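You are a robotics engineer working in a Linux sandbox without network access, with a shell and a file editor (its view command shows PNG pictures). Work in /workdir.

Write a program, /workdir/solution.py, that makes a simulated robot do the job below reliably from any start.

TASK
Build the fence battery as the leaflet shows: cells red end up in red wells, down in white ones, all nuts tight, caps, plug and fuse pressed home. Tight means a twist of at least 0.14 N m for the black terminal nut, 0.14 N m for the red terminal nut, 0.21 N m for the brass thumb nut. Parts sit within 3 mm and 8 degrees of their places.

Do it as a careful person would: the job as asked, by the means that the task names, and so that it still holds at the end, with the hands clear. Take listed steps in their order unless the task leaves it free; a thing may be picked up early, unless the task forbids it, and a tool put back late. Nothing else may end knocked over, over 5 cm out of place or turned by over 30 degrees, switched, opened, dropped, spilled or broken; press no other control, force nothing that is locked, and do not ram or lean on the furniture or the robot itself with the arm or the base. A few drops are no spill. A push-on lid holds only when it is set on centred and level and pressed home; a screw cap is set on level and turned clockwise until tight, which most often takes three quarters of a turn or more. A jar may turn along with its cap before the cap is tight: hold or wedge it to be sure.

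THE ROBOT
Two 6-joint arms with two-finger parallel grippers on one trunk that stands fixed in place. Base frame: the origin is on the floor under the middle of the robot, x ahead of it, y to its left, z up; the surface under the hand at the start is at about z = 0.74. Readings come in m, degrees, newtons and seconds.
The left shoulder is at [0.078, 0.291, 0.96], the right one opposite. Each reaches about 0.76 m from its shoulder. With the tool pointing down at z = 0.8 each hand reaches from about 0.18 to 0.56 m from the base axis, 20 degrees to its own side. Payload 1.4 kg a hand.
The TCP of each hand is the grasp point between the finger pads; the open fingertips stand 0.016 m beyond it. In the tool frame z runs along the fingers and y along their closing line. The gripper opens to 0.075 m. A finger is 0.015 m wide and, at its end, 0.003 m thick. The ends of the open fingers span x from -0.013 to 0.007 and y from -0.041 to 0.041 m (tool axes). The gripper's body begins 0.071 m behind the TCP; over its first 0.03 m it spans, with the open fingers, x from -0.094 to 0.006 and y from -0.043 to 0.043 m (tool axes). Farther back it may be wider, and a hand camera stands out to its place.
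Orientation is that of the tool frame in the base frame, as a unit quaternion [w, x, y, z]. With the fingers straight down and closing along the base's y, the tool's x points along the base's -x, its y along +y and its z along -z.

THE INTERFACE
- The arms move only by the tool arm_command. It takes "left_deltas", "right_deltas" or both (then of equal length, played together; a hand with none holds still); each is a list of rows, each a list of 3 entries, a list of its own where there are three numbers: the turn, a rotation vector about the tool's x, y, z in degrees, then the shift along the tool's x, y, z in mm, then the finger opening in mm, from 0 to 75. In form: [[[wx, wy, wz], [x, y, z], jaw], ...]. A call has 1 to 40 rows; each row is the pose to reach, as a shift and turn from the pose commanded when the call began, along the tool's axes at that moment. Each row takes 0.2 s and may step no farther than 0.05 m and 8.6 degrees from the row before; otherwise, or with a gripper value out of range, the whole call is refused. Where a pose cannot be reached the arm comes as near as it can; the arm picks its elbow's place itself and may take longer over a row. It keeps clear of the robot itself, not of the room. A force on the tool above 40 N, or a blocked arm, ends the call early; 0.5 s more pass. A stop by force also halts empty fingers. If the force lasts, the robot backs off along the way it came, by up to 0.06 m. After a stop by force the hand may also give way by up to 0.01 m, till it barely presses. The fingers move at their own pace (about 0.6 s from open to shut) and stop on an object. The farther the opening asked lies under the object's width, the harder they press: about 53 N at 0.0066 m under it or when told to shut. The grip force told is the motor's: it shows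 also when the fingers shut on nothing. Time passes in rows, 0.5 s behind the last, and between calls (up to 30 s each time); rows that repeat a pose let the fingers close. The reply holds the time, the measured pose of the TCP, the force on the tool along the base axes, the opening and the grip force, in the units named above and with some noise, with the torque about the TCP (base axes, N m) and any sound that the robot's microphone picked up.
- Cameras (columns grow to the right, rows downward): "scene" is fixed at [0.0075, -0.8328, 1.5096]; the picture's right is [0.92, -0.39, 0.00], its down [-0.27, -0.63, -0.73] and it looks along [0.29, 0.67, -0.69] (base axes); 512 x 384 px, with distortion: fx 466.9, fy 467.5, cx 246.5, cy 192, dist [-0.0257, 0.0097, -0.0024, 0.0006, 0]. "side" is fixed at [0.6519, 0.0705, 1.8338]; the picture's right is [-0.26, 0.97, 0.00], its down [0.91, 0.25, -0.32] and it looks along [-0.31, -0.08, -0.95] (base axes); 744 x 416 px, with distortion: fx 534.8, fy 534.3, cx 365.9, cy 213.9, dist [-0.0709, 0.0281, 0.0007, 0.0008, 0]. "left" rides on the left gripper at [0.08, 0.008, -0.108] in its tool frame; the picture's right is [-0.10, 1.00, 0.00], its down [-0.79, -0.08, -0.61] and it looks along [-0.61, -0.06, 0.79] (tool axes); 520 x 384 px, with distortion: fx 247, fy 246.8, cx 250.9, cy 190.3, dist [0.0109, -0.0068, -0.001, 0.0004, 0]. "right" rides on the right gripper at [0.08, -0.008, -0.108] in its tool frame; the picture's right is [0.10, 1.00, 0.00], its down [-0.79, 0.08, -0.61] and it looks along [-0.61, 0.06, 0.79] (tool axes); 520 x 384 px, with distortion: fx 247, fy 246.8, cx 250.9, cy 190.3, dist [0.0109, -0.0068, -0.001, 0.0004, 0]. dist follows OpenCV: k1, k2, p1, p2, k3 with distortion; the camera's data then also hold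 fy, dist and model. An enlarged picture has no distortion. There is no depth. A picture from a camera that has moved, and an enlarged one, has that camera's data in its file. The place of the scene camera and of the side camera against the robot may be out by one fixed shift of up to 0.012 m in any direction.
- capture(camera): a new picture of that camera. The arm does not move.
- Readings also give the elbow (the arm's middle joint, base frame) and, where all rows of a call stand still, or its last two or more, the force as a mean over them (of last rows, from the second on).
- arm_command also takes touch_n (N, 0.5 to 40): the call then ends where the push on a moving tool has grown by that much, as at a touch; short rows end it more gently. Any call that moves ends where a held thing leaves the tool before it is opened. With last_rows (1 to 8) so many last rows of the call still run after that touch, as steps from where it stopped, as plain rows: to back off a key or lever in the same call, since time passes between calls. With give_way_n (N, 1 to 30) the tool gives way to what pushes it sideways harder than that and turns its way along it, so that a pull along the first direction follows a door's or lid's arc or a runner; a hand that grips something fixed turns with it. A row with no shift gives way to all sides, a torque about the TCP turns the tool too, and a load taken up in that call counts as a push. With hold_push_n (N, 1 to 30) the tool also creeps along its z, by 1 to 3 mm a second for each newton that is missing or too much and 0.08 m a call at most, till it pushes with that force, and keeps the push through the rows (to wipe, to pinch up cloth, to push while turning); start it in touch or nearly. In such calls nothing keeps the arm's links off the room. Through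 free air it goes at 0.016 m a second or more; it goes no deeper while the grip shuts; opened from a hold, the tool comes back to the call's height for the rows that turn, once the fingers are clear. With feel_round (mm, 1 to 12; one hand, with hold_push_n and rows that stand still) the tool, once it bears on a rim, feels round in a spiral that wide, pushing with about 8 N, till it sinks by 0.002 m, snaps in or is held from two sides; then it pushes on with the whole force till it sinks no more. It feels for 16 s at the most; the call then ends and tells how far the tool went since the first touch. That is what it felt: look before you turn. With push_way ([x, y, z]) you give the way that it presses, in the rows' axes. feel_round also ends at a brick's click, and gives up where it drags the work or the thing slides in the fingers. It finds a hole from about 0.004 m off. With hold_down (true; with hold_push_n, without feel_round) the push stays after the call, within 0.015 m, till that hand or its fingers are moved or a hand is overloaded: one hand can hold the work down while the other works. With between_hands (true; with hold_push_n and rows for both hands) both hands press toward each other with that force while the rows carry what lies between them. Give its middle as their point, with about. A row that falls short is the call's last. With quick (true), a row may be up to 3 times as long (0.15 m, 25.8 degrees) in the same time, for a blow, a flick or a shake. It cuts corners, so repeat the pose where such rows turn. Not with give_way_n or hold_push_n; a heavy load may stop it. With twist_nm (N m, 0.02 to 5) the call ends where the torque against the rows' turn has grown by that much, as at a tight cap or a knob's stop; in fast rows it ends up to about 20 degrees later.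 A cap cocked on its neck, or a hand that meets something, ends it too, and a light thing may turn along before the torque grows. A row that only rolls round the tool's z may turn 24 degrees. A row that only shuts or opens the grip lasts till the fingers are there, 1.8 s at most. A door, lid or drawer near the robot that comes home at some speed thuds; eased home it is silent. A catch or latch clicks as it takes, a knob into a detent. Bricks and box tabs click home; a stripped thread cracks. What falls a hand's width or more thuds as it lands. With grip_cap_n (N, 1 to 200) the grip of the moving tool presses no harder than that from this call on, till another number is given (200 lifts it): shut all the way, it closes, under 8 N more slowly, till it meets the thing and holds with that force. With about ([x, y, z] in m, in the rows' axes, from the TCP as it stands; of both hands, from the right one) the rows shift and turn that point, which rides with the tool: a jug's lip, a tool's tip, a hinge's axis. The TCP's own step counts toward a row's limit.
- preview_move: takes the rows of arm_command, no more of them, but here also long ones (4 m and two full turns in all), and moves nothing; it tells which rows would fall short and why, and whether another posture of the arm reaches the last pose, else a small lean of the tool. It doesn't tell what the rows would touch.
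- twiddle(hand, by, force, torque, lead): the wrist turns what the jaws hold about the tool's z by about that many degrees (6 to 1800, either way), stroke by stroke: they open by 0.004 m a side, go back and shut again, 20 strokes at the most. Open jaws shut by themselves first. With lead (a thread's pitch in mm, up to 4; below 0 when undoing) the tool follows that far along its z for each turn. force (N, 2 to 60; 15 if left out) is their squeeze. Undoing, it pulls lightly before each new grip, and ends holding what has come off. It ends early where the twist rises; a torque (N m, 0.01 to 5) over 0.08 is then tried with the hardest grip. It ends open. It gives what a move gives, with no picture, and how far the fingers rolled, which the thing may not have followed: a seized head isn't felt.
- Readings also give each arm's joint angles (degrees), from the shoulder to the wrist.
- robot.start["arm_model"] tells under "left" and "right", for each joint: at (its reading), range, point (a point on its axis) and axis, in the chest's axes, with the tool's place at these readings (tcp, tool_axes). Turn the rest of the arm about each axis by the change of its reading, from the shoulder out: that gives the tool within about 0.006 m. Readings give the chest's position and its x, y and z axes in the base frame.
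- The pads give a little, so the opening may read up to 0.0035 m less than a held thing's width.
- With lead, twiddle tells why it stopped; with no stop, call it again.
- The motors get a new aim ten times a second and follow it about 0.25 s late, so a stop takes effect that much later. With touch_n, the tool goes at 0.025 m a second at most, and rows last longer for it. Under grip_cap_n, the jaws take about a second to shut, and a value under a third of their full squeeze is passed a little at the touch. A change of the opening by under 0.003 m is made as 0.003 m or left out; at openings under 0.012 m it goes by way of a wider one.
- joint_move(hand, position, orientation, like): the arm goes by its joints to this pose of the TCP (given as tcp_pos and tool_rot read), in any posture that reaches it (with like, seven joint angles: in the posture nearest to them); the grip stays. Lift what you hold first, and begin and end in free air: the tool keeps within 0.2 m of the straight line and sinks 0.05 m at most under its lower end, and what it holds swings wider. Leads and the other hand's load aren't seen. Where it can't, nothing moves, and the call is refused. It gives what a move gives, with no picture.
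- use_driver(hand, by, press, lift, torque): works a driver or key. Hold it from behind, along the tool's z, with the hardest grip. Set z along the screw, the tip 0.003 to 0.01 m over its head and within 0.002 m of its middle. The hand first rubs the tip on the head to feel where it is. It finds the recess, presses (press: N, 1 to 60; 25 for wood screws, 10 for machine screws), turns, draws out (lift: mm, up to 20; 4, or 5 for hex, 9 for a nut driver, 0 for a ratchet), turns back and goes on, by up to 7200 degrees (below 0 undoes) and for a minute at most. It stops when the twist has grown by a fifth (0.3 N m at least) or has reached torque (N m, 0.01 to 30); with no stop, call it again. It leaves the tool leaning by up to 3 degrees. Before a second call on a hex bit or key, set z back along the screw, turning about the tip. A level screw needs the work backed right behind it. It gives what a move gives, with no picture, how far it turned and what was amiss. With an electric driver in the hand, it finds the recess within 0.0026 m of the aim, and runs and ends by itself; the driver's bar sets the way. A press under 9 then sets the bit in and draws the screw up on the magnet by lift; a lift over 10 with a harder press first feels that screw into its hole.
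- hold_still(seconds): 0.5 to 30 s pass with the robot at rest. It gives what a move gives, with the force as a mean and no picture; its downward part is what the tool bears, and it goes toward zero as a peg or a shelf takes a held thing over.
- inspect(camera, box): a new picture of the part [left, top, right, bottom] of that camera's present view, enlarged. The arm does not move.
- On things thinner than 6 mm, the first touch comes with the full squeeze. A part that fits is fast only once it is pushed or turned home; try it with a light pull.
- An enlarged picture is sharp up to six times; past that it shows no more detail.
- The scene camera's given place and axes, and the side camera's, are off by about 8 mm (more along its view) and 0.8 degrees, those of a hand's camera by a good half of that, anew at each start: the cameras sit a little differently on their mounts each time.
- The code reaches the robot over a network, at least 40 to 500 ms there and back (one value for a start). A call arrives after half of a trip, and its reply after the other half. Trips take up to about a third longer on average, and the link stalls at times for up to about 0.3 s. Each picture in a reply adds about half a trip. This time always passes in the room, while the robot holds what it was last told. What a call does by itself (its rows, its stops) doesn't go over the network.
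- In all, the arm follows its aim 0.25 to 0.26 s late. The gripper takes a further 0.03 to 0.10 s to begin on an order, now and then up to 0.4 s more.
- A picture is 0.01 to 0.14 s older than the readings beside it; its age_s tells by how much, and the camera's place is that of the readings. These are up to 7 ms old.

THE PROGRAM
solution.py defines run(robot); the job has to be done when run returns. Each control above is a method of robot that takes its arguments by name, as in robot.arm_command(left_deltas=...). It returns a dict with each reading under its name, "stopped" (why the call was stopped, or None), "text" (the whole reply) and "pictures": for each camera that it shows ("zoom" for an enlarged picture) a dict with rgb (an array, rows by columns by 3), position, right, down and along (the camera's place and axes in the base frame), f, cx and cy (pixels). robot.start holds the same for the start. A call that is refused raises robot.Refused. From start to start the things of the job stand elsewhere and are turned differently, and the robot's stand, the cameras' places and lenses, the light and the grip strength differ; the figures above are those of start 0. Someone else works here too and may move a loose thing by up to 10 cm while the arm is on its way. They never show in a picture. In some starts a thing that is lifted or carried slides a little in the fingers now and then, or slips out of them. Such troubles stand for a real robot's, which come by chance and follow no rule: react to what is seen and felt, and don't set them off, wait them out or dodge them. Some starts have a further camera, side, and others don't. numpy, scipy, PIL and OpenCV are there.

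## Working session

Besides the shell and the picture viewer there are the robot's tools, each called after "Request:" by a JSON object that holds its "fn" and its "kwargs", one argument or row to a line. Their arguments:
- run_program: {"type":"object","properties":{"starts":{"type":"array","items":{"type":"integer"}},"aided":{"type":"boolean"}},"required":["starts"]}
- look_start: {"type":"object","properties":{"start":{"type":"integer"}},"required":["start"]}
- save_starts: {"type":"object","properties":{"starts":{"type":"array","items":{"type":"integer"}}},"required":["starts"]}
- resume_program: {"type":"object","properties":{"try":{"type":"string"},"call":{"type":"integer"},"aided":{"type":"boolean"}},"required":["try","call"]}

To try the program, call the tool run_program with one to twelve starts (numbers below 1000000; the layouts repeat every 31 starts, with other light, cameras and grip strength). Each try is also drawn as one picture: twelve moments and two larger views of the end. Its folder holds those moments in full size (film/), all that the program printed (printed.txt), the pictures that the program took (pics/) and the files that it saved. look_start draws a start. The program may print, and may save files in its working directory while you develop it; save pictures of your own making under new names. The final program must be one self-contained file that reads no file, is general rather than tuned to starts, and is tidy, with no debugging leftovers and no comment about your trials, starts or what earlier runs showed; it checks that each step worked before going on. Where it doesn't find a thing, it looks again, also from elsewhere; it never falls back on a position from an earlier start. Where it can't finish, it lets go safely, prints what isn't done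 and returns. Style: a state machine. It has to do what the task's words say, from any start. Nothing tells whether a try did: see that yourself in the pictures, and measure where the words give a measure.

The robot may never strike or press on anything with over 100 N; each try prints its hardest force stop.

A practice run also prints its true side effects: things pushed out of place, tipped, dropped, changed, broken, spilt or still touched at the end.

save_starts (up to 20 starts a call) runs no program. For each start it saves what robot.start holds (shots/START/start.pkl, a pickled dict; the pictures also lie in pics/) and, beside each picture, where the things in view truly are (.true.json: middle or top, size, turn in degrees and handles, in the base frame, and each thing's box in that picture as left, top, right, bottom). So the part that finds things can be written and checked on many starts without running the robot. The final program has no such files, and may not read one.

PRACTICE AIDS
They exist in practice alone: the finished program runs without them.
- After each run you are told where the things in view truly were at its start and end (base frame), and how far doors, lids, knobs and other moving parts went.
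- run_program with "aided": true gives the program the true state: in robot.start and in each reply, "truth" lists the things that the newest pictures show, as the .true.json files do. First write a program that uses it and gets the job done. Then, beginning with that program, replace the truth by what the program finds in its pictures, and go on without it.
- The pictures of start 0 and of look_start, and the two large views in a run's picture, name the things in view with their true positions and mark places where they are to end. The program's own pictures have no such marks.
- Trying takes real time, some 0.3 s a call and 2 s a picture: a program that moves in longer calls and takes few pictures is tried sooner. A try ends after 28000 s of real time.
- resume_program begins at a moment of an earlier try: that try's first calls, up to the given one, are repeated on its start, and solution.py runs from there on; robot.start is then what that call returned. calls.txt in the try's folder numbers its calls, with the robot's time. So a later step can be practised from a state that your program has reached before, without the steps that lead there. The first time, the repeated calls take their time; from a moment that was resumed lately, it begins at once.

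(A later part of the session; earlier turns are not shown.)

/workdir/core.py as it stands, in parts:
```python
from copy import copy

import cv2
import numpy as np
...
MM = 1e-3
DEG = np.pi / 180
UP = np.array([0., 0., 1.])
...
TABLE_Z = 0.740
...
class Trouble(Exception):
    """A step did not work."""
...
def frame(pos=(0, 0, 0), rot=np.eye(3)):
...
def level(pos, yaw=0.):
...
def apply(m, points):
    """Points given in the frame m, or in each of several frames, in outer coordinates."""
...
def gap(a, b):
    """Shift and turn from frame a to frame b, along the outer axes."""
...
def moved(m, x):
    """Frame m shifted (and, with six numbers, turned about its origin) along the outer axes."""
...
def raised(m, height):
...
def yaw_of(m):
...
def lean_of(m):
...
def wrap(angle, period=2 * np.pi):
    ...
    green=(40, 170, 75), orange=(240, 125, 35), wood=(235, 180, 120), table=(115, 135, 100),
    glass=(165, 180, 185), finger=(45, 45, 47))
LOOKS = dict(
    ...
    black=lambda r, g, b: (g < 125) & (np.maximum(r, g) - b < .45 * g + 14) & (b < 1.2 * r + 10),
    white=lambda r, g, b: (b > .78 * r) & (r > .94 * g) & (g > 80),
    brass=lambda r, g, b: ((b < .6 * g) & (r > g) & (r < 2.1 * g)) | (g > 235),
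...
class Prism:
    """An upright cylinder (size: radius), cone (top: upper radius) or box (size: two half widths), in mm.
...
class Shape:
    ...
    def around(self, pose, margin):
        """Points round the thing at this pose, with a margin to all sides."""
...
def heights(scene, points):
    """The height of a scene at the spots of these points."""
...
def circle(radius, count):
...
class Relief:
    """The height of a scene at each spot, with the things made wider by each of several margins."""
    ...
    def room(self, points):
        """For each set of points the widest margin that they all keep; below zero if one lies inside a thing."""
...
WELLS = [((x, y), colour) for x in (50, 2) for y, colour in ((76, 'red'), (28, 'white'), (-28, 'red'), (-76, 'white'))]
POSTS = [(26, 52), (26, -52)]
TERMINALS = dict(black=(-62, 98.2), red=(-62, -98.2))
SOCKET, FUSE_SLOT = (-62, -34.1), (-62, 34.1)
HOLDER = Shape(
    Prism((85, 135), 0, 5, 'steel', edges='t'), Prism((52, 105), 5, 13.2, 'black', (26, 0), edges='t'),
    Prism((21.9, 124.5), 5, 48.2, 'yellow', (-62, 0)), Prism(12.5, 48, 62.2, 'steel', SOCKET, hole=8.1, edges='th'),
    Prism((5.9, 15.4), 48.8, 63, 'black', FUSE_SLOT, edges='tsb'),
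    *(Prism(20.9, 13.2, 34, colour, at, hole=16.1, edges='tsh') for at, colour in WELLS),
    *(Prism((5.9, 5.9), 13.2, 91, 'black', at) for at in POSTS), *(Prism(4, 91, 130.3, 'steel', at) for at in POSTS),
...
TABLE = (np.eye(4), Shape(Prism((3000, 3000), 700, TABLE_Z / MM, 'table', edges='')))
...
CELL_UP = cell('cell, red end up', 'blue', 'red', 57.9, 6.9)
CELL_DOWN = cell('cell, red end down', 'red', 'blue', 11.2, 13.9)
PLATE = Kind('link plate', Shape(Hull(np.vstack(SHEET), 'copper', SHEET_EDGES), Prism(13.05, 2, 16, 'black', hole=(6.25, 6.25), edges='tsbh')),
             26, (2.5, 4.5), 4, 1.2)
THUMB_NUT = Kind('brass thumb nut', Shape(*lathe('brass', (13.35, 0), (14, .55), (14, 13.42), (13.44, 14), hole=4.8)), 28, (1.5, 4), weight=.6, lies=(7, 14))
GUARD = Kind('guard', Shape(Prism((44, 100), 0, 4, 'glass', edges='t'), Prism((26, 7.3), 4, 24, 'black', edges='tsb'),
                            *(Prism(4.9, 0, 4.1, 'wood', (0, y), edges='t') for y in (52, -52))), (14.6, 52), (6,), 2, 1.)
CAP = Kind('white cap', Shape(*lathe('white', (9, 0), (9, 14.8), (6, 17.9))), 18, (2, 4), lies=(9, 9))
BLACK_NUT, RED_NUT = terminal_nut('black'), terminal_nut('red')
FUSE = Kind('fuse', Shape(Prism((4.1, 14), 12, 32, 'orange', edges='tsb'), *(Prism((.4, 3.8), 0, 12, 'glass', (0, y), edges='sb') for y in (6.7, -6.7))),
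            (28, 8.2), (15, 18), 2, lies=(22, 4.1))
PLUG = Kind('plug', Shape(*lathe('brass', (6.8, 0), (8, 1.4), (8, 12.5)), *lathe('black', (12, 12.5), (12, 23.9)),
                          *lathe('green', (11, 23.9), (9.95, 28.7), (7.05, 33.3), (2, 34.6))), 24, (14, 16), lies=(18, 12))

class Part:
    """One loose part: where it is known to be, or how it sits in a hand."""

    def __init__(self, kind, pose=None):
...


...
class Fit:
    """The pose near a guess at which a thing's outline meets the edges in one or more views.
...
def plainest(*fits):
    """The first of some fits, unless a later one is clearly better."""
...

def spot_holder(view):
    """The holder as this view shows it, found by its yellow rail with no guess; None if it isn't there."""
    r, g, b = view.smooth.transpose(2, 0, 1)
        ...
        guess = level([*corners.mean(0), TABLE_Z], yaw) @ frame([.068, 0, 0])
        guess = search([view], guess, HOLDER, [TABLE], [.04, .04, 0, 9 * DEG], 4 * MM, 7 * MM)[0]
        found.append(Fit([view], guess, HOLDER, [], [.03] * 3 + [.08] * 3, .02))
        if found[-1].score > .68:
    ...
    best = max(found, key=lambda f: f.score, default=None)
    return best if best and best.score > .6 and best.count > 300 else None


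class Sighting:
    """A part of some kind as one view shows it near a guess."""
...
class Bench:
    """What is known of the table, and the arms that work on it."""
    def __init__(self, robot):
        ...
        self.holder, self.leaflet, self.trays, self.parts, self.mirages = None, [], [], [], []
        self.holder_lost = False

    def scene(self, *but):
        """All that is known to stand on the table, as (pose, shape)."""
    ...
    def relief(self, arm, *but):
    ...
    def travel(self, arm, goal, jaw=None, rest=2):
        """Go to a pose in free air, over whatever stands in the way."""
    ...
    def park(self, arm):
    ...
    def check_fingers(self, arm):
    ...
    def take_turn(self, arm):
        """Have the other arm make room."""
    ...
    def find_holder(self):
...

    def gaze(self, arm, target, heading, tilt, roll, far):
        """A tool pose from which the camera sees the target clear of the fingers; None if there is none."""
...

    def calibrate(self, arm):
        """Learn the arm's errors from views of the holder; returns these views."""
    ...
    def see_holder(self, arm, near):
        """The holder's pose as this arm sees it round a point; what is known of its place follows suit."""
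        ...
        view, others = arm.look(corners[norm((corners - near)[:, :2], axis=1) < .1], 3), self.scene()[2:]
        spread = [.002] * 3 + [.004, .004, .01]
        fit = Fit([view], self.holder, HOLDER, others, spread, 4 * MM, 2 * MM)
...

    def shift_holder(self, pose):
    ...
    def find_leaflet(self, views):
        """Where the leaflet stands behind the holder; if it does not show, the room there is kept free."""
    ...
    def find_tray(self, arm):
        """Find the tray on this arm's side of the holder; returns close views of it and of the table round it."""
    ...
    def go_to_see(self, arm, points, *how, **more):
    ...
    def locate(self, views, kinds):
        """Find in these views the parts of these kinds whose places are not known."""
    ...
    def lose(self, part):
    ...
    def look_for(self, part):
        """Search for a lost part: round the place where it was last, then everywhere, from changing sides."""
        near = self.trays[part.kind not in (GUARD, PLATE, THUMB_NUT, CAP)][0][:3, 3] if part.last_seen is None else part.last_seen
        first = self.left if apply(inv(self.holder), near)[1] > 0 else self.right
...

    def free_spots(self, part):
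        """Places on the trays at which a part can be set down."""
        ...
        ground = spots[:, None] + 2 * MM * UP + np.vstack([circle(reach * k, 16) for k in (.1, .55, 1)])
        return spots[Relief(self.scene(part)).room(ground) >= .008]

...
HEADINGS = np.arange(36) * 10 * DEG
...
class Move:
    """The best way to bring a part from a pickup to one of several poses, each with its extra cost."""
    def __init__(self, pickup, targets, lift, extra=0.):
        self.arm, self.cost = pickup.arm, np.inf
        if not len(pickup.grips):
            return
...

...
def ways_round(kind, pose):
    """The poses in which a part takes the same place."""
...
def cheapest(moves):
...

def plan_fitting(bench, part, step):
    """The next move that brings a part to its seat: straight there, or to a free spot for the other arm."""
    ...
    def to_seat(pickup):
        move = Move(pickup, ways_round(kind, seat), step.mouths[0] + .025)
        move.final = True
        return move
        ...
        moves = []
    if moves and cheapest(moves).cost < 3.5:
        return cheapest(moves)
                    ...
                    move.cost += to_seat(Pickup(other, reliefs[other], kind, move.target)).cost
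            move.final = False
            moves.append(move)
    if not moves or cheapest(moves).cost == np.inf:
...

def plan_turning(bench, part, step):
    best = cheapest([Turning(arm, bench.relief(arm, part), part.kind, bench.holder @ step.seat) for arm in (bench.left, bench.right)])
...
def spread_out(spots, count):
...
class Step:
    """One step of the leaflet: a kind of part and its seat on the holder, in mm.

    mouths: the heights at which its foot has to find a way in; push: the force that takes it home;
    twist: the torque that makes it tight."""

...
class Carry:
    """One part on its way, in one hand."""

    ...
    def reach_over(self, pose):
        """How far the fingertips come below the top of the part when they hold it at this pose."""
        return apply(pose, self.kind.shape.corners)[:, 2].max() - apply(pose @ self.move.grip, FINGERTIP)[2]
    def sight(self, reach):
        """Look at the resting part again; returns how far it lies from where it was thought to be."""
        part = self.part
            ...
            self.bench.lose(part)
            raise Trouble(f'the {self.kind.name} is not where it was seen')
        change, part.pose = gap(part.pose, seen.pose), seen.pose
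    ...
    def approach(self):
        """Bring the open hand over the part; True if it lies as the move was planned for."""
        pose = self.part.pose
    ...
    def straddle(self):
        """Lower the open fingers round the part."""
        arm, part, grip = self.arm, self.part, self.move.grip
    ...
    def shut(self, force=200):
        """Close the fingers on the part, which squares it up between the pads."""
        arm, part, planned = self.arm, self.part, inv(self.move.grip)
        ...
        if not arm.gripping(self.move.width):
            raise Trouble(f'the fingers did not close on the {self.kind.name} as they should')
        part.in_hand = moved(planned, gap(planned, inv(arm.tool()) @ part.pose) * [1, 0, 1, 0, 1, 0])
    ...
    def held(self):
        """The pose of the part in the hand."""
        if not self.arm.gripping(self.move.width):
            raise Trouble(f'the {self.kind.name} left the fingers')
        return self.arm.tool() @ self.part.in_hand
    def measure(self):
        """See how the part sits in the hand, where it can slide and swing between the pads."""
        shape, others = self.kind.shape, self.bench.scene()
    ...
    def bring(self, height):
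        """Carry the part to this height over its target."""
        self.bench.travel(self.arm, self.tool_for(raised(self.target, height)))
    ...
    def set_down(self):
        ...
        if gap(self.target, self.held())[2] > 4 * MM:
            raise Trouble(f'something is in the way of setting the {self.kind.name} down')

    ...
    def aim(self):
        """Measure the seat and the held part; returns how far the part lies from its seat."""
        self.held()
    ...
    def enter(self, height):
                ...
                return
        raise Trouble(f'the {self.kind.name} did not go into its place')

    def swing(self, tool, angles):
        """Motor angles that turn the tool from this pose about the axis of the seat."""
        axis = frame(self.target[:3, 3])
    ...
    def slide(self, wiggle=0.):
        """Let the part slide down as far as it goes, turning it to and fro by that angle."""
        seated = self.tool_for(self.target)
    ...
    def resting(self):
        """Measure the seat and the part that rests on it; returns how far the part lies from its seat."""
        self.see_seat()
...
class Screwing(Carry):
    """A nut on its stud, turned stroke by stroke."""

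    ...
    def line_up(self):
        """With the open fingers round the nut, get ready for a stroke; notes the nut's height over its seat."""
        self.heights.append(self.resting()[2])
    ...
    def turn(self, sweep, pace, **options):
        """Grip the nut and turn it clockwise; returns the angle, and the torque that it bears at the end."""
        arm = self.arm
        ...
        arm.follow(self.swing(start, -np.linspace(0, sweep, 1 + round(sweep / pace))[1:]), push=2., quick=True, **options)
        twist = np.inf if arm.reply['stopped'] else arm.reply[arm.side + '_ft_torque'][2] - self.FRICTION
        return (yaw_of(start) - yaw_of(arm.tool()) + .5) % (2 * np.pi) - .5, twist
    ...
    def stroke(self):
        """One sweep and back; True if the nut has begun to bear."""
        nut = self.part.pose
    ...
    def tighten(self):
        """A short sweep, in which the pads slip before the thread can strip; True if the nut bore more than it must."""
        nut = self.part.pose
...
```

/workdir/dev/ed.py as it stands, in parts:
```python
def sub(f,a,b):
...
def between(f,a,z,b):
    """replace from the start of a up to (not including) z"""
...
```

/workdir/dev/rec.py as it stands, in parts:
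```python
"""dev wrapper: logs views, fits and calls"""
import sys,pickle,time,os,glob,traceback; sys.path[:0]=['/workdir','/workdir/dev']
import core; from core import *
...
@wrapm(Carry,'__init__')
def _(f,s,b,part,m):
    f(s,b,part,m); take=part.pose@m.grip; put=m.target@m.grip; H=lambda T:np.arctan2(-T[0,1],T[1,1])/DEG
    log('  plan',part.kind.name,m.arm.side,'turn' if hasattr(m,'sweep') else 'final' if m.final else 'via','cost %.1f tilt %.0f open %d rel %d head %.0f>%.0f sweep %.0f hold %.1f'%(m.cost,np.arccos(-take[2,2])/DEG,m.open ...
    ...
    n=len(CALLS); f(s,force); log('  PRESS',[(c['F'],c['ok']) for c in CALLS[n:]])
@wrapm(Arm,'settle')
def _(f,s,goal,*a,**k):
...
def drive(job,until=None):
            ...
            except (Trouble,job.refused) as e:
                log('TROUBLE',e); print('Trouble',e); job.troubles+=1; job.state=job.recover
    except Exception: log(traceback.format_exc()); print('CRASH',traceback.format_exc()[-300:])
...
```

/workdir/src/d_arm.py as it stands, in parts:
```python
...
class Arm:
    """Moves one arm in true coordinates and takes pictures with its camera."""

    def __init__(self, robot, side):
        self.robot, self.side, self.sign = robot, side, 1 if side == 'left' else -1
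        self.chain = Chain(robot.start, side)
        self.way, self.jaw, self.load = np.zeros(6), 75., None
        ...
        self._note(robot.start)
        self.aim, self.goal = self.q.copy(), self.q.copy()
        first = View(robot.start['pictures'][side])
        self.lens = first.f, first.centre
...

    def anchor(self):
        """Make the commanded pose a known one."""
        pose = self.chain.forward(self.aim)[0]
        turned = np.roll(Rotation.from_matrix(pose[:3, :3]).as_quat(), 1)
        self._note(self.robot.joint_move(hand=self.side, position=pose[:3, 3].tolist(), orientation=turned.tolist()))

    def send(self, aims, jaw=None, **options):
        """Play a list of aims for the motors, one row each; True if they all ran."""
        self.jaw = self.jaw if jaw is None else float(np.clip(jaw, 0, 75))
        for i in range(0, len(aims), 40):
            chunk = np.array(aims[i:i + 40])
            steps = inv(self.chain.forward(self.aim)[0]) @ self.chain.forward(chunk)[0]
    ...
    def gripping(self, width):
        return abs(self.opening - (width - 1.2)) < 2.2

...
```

View /workdir/v/a.png

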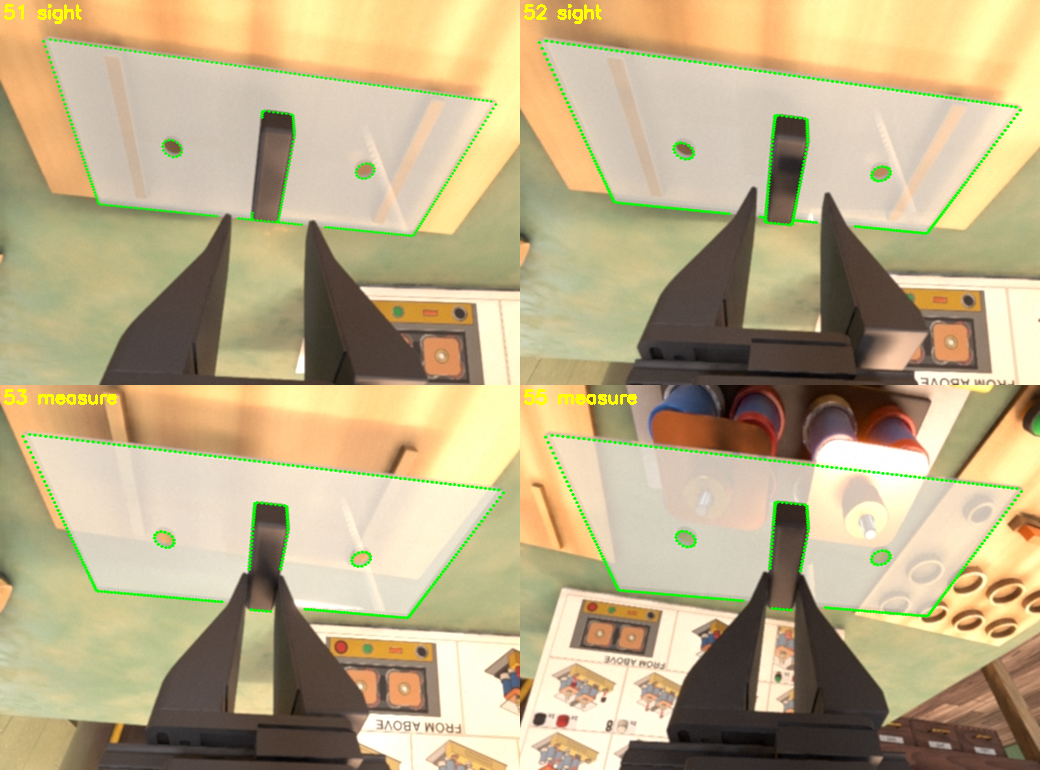

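```bash
cd /workdir && cp -r src bak/031 && cat > /tmp/e1.py <<'E'
import sys; sys.path.insert(0,'/workdir/dev')
from ed import *
# models
sub('src/b_models.py',"hole=16.1, edges='tsh') for at, colour in WELLS","hole=16.1, edges='tsbh') for at, colour in WELLS")
sub('src/b_models.py',"Prism((26, 7.3), 4, 24, 'black', edges='tsb')","Prism((26, 7.5), 4, 24, 'black', edges='tsb')")
sub('src/b_models.py',"(14.6, 52)","(16, 52)")
sub('src/a_geom.py',"glass=(165, 180, 185)","glass=(195, 200, 205)")
sub('src/a_geom.py',"white=lambda r, g, b: (b > .78 * r) & (r > .94 * g) & (g > 80)","white=lambda r, g, b: (b > .68 * r) & (b > .86 * g) & (r > .94 * g) & (g > 70)")
sub('src/g_bench.py',"spread = [.002] * 3 + [.004, .004, .01]","spread = [.002, .002, .001, .004, .004, .01]")
# arm
sub('src/d_arm.py',"self.aim, self.goal = self.q.copy(), self.q.copy()\n        first","self.aim, self.goal, self.adrift = self.q.copy(), self.q.copy(), True\n        first")
between('src/d_arm.py',"    def anchor(self):","    def send(",'''    def anchor(self):
        """Make the commanded pose a known one, which it is not at the start and after a stop."""
        pose = self.chain.forward(self.aim)[0]
        turned = np.roll(Rotation.from_matrix(pose[:3, :3]).as_quat(), 1)
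        with suppress(self.robot.Refused):
            self._note(self.robot.joint_move(hand=self.side, position=pose[:3, 3].tolist(), orientation=turned.tolist(),
                                             like=np.insert(self.aim / DEG, 2, 0).tolist()))
            self.adrift = bool(self.reply['stopped'])

''')
sub('src/d_arm.py',"""        for i in range(0, len(aims), 40):
            chunk""","""        if self.adrift:
            self.anchor()
        for i in range(0, len(aims), 40):
            chunk""")
sub('src/d_arm.py',"""                self.aim, self.goal = self.q.copy(), self.q.copy()
                return False""","""                self.aim, self.goal, self.adrift = self.rest_aim(self.q), self.q.copy(), True
                return False""")
sub('src/a_geom.py',"from copy import copy\n","from contextlib import suppress\nfrom copy import copy\n")
E
python3 /tmp/e1.py
cat > src/i_work.py <<'E'

# ---------------------------------------------------------------- handling one part

class Step:
    """One step of the leaflet: a kind of part and its seat on the holder, in mm.

    mouth: the height at which its foot has to find a way in; push: the force that takes it home;
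    twist: the torque that makes it tight."""

    def __init__(self, kind, at, z, mouth, push=0., twist=0.):
        self.kind, self.seat, self.mouth = kind, frame(np.r_[at, z] * MM), (mouth - z) * MM
        self.push, self.twist = push, twist

    def entered(self, miss):
        """Whether a part that lies so far from the seat is in the mouth."""
        return miss[2] < self.mouth - 2.5 * MM and norm(miss[:2]) < 4 * MM and norm(miss[3:5]) < 20 * DEG

    def home(self, miss):
        return norm(miss[:2]) < 3 * MM and miss[2] < 2.2 * MM and norm(miss[3:5 + bool(self.kind.sides)]) < 7 * DEG


STEPS = [*(Step(CELL_UP, at, 16, 34) for at, colour in WELLS if colour == 'red'),
         *(Step(CELL_DOWN, at, 16, 34) for at, colour in WELLS if colour == 'white'),
         *(Step(PLATE, at, 86, 131) for at in POSTS),
         *(Step(THUMB_NUT, at, 102, 131, twist=.21) for at in POSTS),
         Step(GUARD, (26, 0), 116, 131),
         *(Step(CAP, at, 120, 131, push=32) for at in POSTS),
         Step(RED_NUT, TERMINALS['red'], 54, 68, twist=.14), Step(BLACK_NUT, TERMINALS['black'], 54, 68, twist=.14),
         Step(FUSE, FUSE_SLOT, 51, 63, push=32), Step(PLUG, SOCKET, 49.8, 62.2, push=32)]


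class Carry:
    """One part on its way, in one hand."""

    def __init__(self, bench, part, step, move):
        self.bench, self.part, self.kind, self.step, self.move, self.arm = bench, part, part.kind, step, move, move.arm
        self.target, self.seat, self.origin = move.target, inv(bench.holder) @ move.target, part.pose

    # -- picking up

    def reach_over(self, pose):
        """How far the fingertips come below the top of the part when they hold it at this pose."""
        return apply(pose, self.kind.shape.corners)[:, 2].max() - apply(pose @ self.move.grip, FINGERTIP)[2]

    def sight(self, reach):
        """Look at the resting part again; returns how far it lies from where it was thought to be."""
        part = self.part
        view = self.arm.look(self.kind.shape.around(part.pose, reach + 3 * MM))
        seen = Sighting(view, self.kind, part.pose, self.bench.scene(part), reach)
        if seen.score < .2:
            self.bench.lose(part)
            raise Trouble(f'the {self.kind.name} is not where it was seen')
        change, part.pose = gap(part.pose, seen.pose), seen.pose
        return norm(change * [1, 1, .5, .04, .04, .04])

    def approach(self):
        """Bring the open hand over the part; True if it lies as the move was planned for."""
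        pose = self.part.pose
        self.bench.take_turn(self.arm)
        self.bench.travel(self.arm, raised(pose @ self.move.grip, self.reach_over(pose) + .018), self.move.open_to)
        return self.sight(10 * MM) < 7 * MM

    def glide(self, goal, step=4 * MM, push=0.):
        self.arm.shake(self.arm.line(self.arm.tool_at(self.arm.goal), goal, step), push=push)

    def straddle(self):
        """Lower the open fingers round the part."""
        arm, part, grip = self.arm, self.part, self.move.grip
        arm.settle(raised(part.pose @ grip, self.reach_over(part.pose) + 6 * MM), 1.2 * MM, 2)
        self.glide(part.pose @ grip)
        self.sight(5 * MM)
        if norm(gap(part.pose @ grip, arm.tool())[:3] * [1, .7, .7]) > 2 * MM and arm.settle(part.pose @ grip, 1.2 * MM, 2) > 4 * MM:
            raise Trouble(f'the fingers did not get round the {self.kind.name}')

    def shut(self, force=200):
        """Close the fingers on the part, which squares it up between the pads."""
        arm, part, planned = self.arm, self.part, inv(self.move.grip)
        arm.set_jaw(0, grip_cap_n=force)
        if not arm.gripping(self.move.width):
            raise Trouble(f'the fingers did not close on the {self.kind.name} as they should')
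        part.in_hand = moved(planned, gap(planned, inv(arm.tool()) @ part.pose) * [1, 0, 1, 0, 1, 0])
        self.origin, part.pose, arm.load = part.pose, None, part

    def lift(self):
        """Raise the part, unless it is fast."""
        start = self.arm.tool()
        self.glide(raised(start, .03), 6 * MM)
        if gap(start, self.arm.tool())[2] < .012:
            self.glide(start, 6 * MM)
            self.let_go(self.move.open_to)
            raise Trouble(f'the {self.kind.name} does not come away')

    def held(self):
        """The pose of the part in the hand."""
        if not self.arm.gripping(self.move.width):
            raise Trouble(f'the {self.kind.name} left the fingers')
        return self.arm.tool() @ self.part.in_hand

    def measure(self):
        """See how the part sits in the hand, where it can slide and swing between the pads."""
        shape, others = self.kind.shape, self.bench.scene()
        view = self.arm.look(shape.around(self.held(), 8 * MM))
        view.riders = view.riders[:1]
        near, closing = view.tool @ self.part.in_hand, view.tool[:3, 1]
        far = search([view], near, shape, others, [.011, .011, 0, .2], 1.2 * MM, 2 * MM, view.tool[:3, [2, 0, 1]])[0]
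        spread = [2 * MM, MM, 2 * MM, .012, .03, .04 if self.kind.sides else 1e-5]
        axes = np.c_[np.cross(closing, near[:3, 2]), closing, near[:3, 2]]
        fit = plainest(*(Fit([view], guess, shape, others, spread, 2 * MM, 1.2 * MM, axes) for guess in (near, far)))
        if fit.score > .3:
            self.part.in_hand = inv(view.tool) @ fit.pose

    # -- putting down

    def tool_for(self, pose):
        return pose @ inv(self.part.in_hand)

    def bring(self, height):
        """Carry the part to this height over its target."""
        self.bench.travel(self.arm, self.tool_for(raised(self.target, height)))
        self.held()

    def set_down(self):
        """Put the part on a free spot."""
        self.bring(.03)
        self.measure()
        self.arm.settle(self.tool_for(raised(self.target, .016)), 2 * MM, 2)
        self.glide(self.tool_for(raised(self.target, -2 * MM)), 3 * MM, 1.)
        if gap(self.target, self.held())[2] > 5 * MM:
            self.bench.taken.append(self.target[:3, 3])
            raise Trouble(f'something is in the way of setting the {self.kind.name} down')
        self.let_go(self.move.release_to)
        self.withdraw()

    def let_go(self, jaw):
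        arm, part = self.arm, self.part
        part.pose, part.in_hand, arm.load = arm.tool() @ part.in_hand, None, None
        arm.follow([arm.q])
        arm.set_jaw(jaw)

    def withdraw(self):
        self.glide(raised(self.arm.tool(), self.reach_over(self.part.pose) + .012), 6 * MM)

    def abandon(self):
        """Get the hand empty and clear after a trouble."""
        arm, part = self.arm, self.part
        arm.set_jaw(arm.jaw)
        if arm.load and arm.opening > 3:
            self.move.width = arm.opening + arm.PAD_GIVE
            self.lift()
            self.move = plan_aside(self.bench, part, self.move, self.origin)
            self.target = self.move.target
            self.set_down()
            return
        if arm.load:
            self.let_go(arm.opening)
            self.bench.lose(part)
        elif arm.jaw == 0:
            arm.set_jaw(self.move.open_to)
        self.glide(raised(arm.tool(), .025), 6 * MM)

    # -- fitting

    def see_seat(self):
        self.target = self.bench.see_holder(self.arm, self.target[:3, 3]) @ self.seat

    def aim(self):
        """Measure the seat and the held part; returns how far the part lies from its seat."""
        self.held()
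        self.see_seat()
        self.measure()
        return gap(self.target, self.held())

    def enter(self):
        """Feel the part into the mouth over its seat."""
        arm = self.arm
        for offset in np.vstack([np.zeros((2, 3)), circle(2.2 * MM, 5), circle(4 * MM, 7)]) + self.step.mouth * UP:
            arm.settle(self.tool_for(moved(self.target, offset + 9 * MM * UP)), 3 * MM, 2, point=self.part.in_hand[:3, 3])
            self.aim()
            mouth = moved(self.target, offset)
            arm.trim(mouth)
            arm.land(mouth)
            arm.shake([arm.solve(self.tool_for(raised(mouth, -3 * MM)))[0]] * 4, push=np.array([.5, 1, 1.5, 1.5]))
            if self.step.entered(self.aim()):
                return
        raise Trouble(f'the {self.kind.name} did not go into its place')

    def swing(self, tool, angles):
        """Motor angles that turn the tool from this pose about the axis of the seat."""
        axis = frame(self.target[:3, 3])
        return list(self.arm.solve(axis @ level([0, 0, 0], angles) @ inv(axis) @ tool)[0])

    def slide(self, wiggle=0.):
        """Let the part slide down as far as it goes, turning it to and fro by that angle."""
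        seated = self.tool_for(self.target)
        turns = np.repeat([0, .5, 1, .5, 0, -.5, -1, -.5, 0] if wiggle else [0], 2) * wiggle
        self.arm.shake(self.arm.line(self.arm.tool(), seated, 3 * MM) + self.swing(seated, turns), push=2.5)

    def press(self, force):
        """Push the part straight down with this force, and ease off again."""
        arm = self.arm
        arm.goal = arm.solve(self.tool_for(self.target))[0]
        arm.send(arm.steps(arm.aim, [arm.rest_aim(arm.goal, f) for f in np.interp(range(18), [0, 9, 12, 17], [3, force, force, 1])]))

    def is_fast(self):
        """Try the part with a light pull."""
        arm, start = self.arm, self.held()
        arm.shake([arm.q] * 2, push=-3.)
        rise = gap(start, self.held())[2]
        arm.shake([arm.goal] * 2)
        return rise < 3 * MM

    def resting(self):
        """Measure the seat and the part that rests on it; returns how far the part lies from its seat."""
        self.see_seat()
        self.sight(4 * MM)
        return gap(self.target, self.part.pose)


class Screwing(Carry):
    """A nut on its stud, turned stroke by stroke."""

    GRIP = 210
    FRICTION = .12

    def __init__(self, bench, part, step):
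        super().__init__(bench, part, step, plan_turning(bench, part, step))
        self.twist, self.squeeze, self.heights, self.drift = step.twist, self.GRIP * step.twist, [], np.zeros(3)
        part.pose = raised(self.target, gap(self.target, part.pose)[2])

    def line_up(self):
        """With the open fingers round the nut, get ready for a stroke; notes the nut's height over its seat."""
        self.heights.append(self.resting()[2])
        self.part.pose = raised(self.target, self.heights[-1])
        miss = gap(self.part.pose @ self.move.grip, self.arm.tool())[:3]
        self.drift = np.clip(self.drift + .5 * miss, -3 * MM, 3 * MM)
        if norm(miss) > 3 * MM:
            self.arm.settle(self.part.pose @ self.move.grip, 2.5 * MM, 2)

    def turn(self, sweep, pace, **options):
        """Grip the nut and turn it clockwise; returns the angle, and the torque that it bears at the end."""
        arm = self.arm
        self.shut(self.squeeze)
        start = arm.tool()
        arm.follow(self.swing(start, -np.linspace(0, sweep, 1 + round(sweep / pace))[1:]), push=2., quick=True, **options)
        twist = np.inf if arm.reply['stopped'] else arm.reply[arm.side + '_ft_torque'][2] - self.FRICTION
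        return (yaw_of(start) - yaw_of(arm.tool()) + .5) % (2 * np.pi) - .5, twist

    def go_back(self, angle, nut):
        self.part.pose, self.part.in_hand, self.arm.load = nut, None, None
        path = self.swing(nut @ self.move.grip, np.linspace(-angle, 0, 2 + int(abs(angle) / (12 * DEG))))
        path[-1] = self.arm.solve(moved(nut @ self.move.grip, -self.drift))[0]
        self.arm.shake(path[:1] * 3 + path, self.move.open_to)

    def stroke(self):
        """One sweep and back; True if the nut has begun to bear."""
        nut = self.part.pose
        angle, twist = self.turn(self.move.sweep, (12 if self.heights[-1] > 2 * MM else 7) * DEG, twist_nm=1.3 * self.twist)
        self.go_back(angle, nut)
        return twist > self.twist

    def tighten(self):
        """A short sweep, in which the pads slip before the thread can strip; True if the nut bore more than it must."""
        nut = self.part.pose
        angle, twist = self.turn(28 * DEG, 2 * DEG)
        self.let_go(self.move.open_to)
        self.go_back(angle, nut)
        return 1.25 * self.twist < twist < np.inf

    def stalled(self):
        return len(self.heights) > 8 and self.heights[-1] > self.heights[-9] - .7 * MM

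    def abandon(self):
        if self.arm.load:
            self.let_go(self.move.open_to)
        super().abandon()
E
cat > src/j_job.py <<'E'

# ---------------------------------------------------------------- the job

class Job:
    """The state machine: each state is a method that returns the next state."""

    PATIENCE = 10

    def __init__(self, robot):
        self.bench, self.todo, self.troubles = Bench(robot), list(STEPS), 0
        self.bench.parts = [Part(step.kind) for step in STEPS]
        self.refused, self.carry, self.part, self.state = robot.Refused, None, None, self.prepare

    def run(self):
        while self.state:
            try:
                self.state = self.state()
            except (Trouble, self.refused) as trouble:
                self.state = self.troubled(trouble)

    def troubled(self, trouble):
        print('Trouble:', trouble)
        self.troubles += 1
        return self.recover if self.troubles < self.PATIENCE else self.give_up

    def entered(self):
        """Whether the part rests in the mouth over its seat."""
        return self.todo[0].entered(gap(self.bench.holder @ self.todo[0].seat, level(self.part.pose[:3, 3]))) and lean_of(self.part.pose) < 20 * DEG

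    def prepare(self):
        """Learn how the cameras sit, and find the holder."""
        bench = self.bench
        for arm in bench.left, bench.right:
            bench.take_turn(arm)
            bench.check_fingers(arm)
            arm.set_jaw(75, 1)
        bench.find_holder()
        return self.survey

    def survey(self):
        """Calibrate the next arm on the holder, and find its tray and the parts there."""
        bench = self.bench
        arm, kinds = (bench.left, LEFT_KINDS) if bench.trays else (bench.right, RIGHT_KINDS)
        bench.take_turn(arm)
        views = bench.calibrate(arm)
        if not bench.leaflet:
            bench.find_leaflet(views)
        tiles = bench.find_tray(arm)
        bench.locate(tiles + views, kinds)
        return self.choose

    def choose(self):
        bench = self.bench
        if len(bench.trays) < 2:
            return self.prepare if bench.holder is None else self.survey
        if not self.todo:
            return self.finish
        step = self.todo[0]
        if self.part is None:
            seat = (bench.holder @ step.seat)[:3, 3]
            loose = [p for p in bench.parts if p.kind is step.kind and not p.fitted]
            self.part = min(loose, key=lambda p: np.inf if p.pose is None else norm(p.pose[:3, 3] - seat))
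        if self.part.pose is None:
            return self.search
        return self.screw if step.twist and self.entered() else self.approach

    def search(self):
        self.bench.look_for(self.part)
        return self.choose

    def approach(self):
        step = self.todo[0]
        self.carry = Carry(self.bench, self.part, step, plan_fitting(self.bench, self.part, step, self.entered()))
        return self.grasp if self.carry.approach() else self.choose

    def grasp(self):
        carry = self.carry
        carry.straddle()
        entered = self.entered()
        carry.shut()
        if entered and carry.move.final:
            return self.seat
        carry.lift()
        carry.measure()
        return self.insert if carry.move.final else self.set_down

    def set_down(self):
        self.carry.set_down()
        return self.choose

    def insert(self):
        self.carry.bring(self.todo[0].mouth + .022)
        self.carry.aim()
        self.carry.enter()
        return self.seat

    def seat(self):
        carry, step = self.carry, self.todo[0]
        for attempt in range(5):
            carry.slide(attempt * 1.5 * DEG)
            if step.twist or step.push or carry.aim()[2] < 2 * MM:
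                return self.press if step.push else self.release
        raise Trouble(f'the {step.kind.name} did not go home')

    def press(self):
        carry, step = self.carry, self.todo[0]
        for attempt in range(1, 4):
            if not step.entered(carry.aim()):
                break
            carry.press(step.push + attempt)
            if carry.aim()[2] < 2 * MM and carry.is_fast():
                return self.release
            carry.slide(attempt * 2 * DEG)
        raise Trouble(f'the {step.kind.name} could not be pressed home')

    def release(self):
        self.carry.let_go(self.carry.move.release_to)
        self.carry.withdraw()
        return self.screw if self.todo[0].twist else self.check

    def screw(self):
        self.carry = Screwing(self.bench, self.part, self.todo[0])
        self.carry.approach()
        self.carry.straddle()
        return self.run_down

    def run_down(self):
        self.carry.line_up()
        if self.carry.stalled():
            raise Trouble(f'the {self.part.kind.name} does not go down its thread')
        return self.tighten if self.carry.stroke() else self.run_down

    def tighten(self):
        self.carry.line_up()
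        if not self.carry.tighten():
            return self.run_down
        self.carry.withdraw()
        return self.check

    def check(self):
        if not self.todo[0].home(self.carry.resting()):
            raise Trouble(f'the {self.part.kind.name} does not sit in its place')
        self.part.pose, self.part.fitted = self.bench.holder @ self.carry.seat, True
        self.todo.pop(0)
        self.part, self.carry, self.troubles = None, None, 0
        return self.choose

    def recover(self):
        """Free the hand, and go on from what is known."""
        for arm in self.bench.left, self.bench.right:
            arm.adrift = True
        if self.carry:
            self.carry.abandon()
            self.carry = None
        if self.bench.holder_lost:
            self.bench.find_holder_again()
        return self.choose

    def give_up(self):
        """Let go as gently as can be, and tell what is left."""
        if self.carry:
            with suppress(Trouble, self.refused):
                self.carry.abandon()
            with suppress(self.refused):
                self.carry.arm.set_jaw(self.carry.move.open_to)
        print('Not done:', '; '.join(step.kind.name for step in self.todo))
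        return self.finish

    def finish(self):
        for arm in self.bench.left, self.bench.right:
            with suppress(Trouble, self.refused):
                self.bench.park(arm)
        return None


def run(robot):
    Job(robot).run()
E
cat > /tmp/e2.py <<'E'
import sys; sys.path.insert(0,'/workdir/dev')
from ed import *
sub('src/b_models.py',"\n\nclass Part:","LEFT_KINDS, RIGHT_KINDS = (CELL_UP, CELL_DOWN, RED_NUT, BLACK_NUT, PLUG, FUSE), (GUARD, PLATE, THUMB_NUT, CAP)\n\n\nclass Part:")
sub('src/g_bench.py',"part.kind not in (GUARD, PLATE, THUMB_NUT, CAP)","part.kind in LEFT_KINDS")
sub('src/g_bench.py',"self.holder_lost = False\n\n    def scene","self.holder_lost, self.taken = False, []\n\n    def scene")
sub('src/g_bench.py',"        return spots[Relief(self.scene(part)).room(ground) >= .008]","""        tried = [any(norm(spot - other) < .04 for other in self.taken) for spot in spots]
        return spots[(Relief(self.scene(part)).room(ground) >= .008) & ~np.array(tried)]""")
sub('src/g_bench.py',"    def gaze(self",'''    def find_holder_again(self):
        """Look for the holder, with all that is fitted to it, after it has been moved."""
        fitted = [(inv(self.holder) @ p.pose, p.kind.shape) for p in self.parts if p.fitted]
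        for arm, heading in product((self.right, self.left), np.array([0, 45, -45]) * DEG):
            self.take_turn(arm)
            if self.go_to_see(arm, apply(self.holder, circle(.17, 4) - [.04, 0, 0]), .38, heading, lowest=.99):
                fit = spot_holder(arm.look(), fitted)
                if fit:
                    self.shift_holder(level([*fit.pose[:2, 3], TABLE_Z], yaw_of(fit.pose)))
                    self.holder_lost = False
                    return
        raise Trouble('the cell holder was not found again')

    def gaze(self''')
sub('src/a_geom.py',"from copy import copy\n","from copy import copy\nfrom itertools import product\n")
sub('src/e_find.py','def spot_holder(view):\n    """The holder as this view shows it, found by its yellow rail with no guess; None if it isn\'t there."""','def spot_holder(view, fitted=()):\n    """The holder as this view shows it, found by its yellow rail with no guess; None if it isn\'t there."""')
sub('src/e_find.py',"""        guess = search([view], guess, HOLDER, [TABLE], [.04, .04, 0, 9 * DEG], 4 * MM, 7 * MM)[0]
        found.append(Fit([view], guess, HOLDER, [], [.03] * 3 + [.08] * 3, .02))""","""        guess = search([view], guess, HOLDER, [TABLE] + [(guess @ p, s) for p, s in fitted], [.04, .04, 0, 9 * DEG], 4 * MM, 7 * MM)[0]
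        found.append(Fit([view], guess, HOLDER, [(guess @ p, s) for p, s in fitted], [.03] * 3 + [.08] * 3, .02))""")
sub('src/e_find.py',"best.score > .6 and best.count > 300","best.score > (.5 if fitted else .6) and best.count > 300")
sub('src/d_arm.py','''takes pictures with its camera."""

''','''takes pictures with its camera."""

    PAD_GIVE = 1.2

''')
sub('src/d_arm.py',"(width - 1.2)","(width - self.PAD_GIVE)")
sub('src/h_plan.py',"def plan_fitting(bench, part, step):","def plan_fitting(bench, part, step, entered):")
sub('src/h_plan.py',"""        move = Move(pickup, ways_round(kind, seat), step.mouths[0] + .025)
""","""        targets = ways_round(kind, seat)
        move = Move(pickup, targets, step.mouth + .025, 5 * entered * np.abs(wrap(yaw_of(targets) - yaw_of(part.pose))))
""")
sub('src/h_plan.py',"if moves and cheapest(moves).cost < 3.5:","if moves and cheapest(moves).cost < (100 if entered else 3.5):")
sub('src/h_plan.py',"        self.arm, self.cost = pickup.arm, np.inf\n","        self.arm, self.pickup, self.cost, self.final = pickup.arm, pickup, np.inf, False\n")
sub('src/h_plan.py',"            move.final = False\n","")
sub('src/h_plan.py',"def plan_turning(",'''def plan_aside(bench, part, move, origin):
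    """The move that puts a held part on a free spot, or else back where it was taken from."""
    pickup = copy(move.pickup)
    pickup.relief, pickup.grips = bench.relief(move.arm), move.grip[None]
    pickup.widths, pickup.jaws, pickup.costs = np.array([[move.width], [move.open_to], [0]])
    spots = bench.free_spots(part)
    spots = spread_out(spots[np.argsort(norm(spots - move.arm.tool()[:3, 3], axis=1))], 8)
    targets = np.concatenate([origin[None]] + [level(spot, HEADINGS[::3]) for spot in spots])
    aside = Move(pickup, targets, .02, 5. * (np.arange(len(targets)) == 0))
    if aside.cost == np.inf:
        aside.target, aside.release_to = origin, move.open_to
    return aside


def plan_turning(''')
sub('dev/rec.py',"def _(f,s,b,part,m):\n    f(s,b,part,m)","def _(f,s,b,part,step,m):\n    f(s,b,part,step,m)")
sub('dev/rec.py',"log('TROUBLE',e); print('Trouble',e); job.troubles+=1; job.state=job.recover","log('TROUBLE',e); job.state=job.troubled(e)")
sub('dev/rec.py',"@wrapm(Arm,'settle')","""@wrapm(Carry,'is_fast')
def _(f,s):
    n=len(CALLS); t=s.arm.tool(); r=f(s); log('  PULL',r,[(v6(gap(t,c['tool']))[:3],c['F']) for c in CALLS[n:]]); return r
@wrapm(Arm,'anchor')
def _(f,s):
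    t=s.tool(); t0=s.reply['time']; f(s); log('  anchor',s.side,'adrift',s.adrift,v6(gap(t,s.tool())),'dt %.1f'%(s.reply['time']-t0))
@wrapm(Arm,'settle')""")
E
python3 /tmp/e2.py && python3 build.py && python3 -c "import core" && cat > solution.py <<'E'
import sys; sys.path[:0]=['/workdir/dev']
from rec import *
def run(robot):
    job=Job(Counted(robot)); job.todo=[STEPS[i] for i in (17,18,15)]
    drive(job)
E
python3 -c "
import core
for i,s in enumerate(core.STEPS): print(i,s.kind.name)"
```

```text
0 cell, red end up
1 cell, red end up
2 cell, red end up
3 cell, red end up
4 cell, red end down
5 cell, red end down
6 cell, red end down
7 cell, red end down
8 link plate
9 link plate
10 brass thumb nut
11 brass thumb nut
12 guard
13 white cap
14 white cap
15 red terminal nut
16 black terminal nut
17 fuse
18 plug
```

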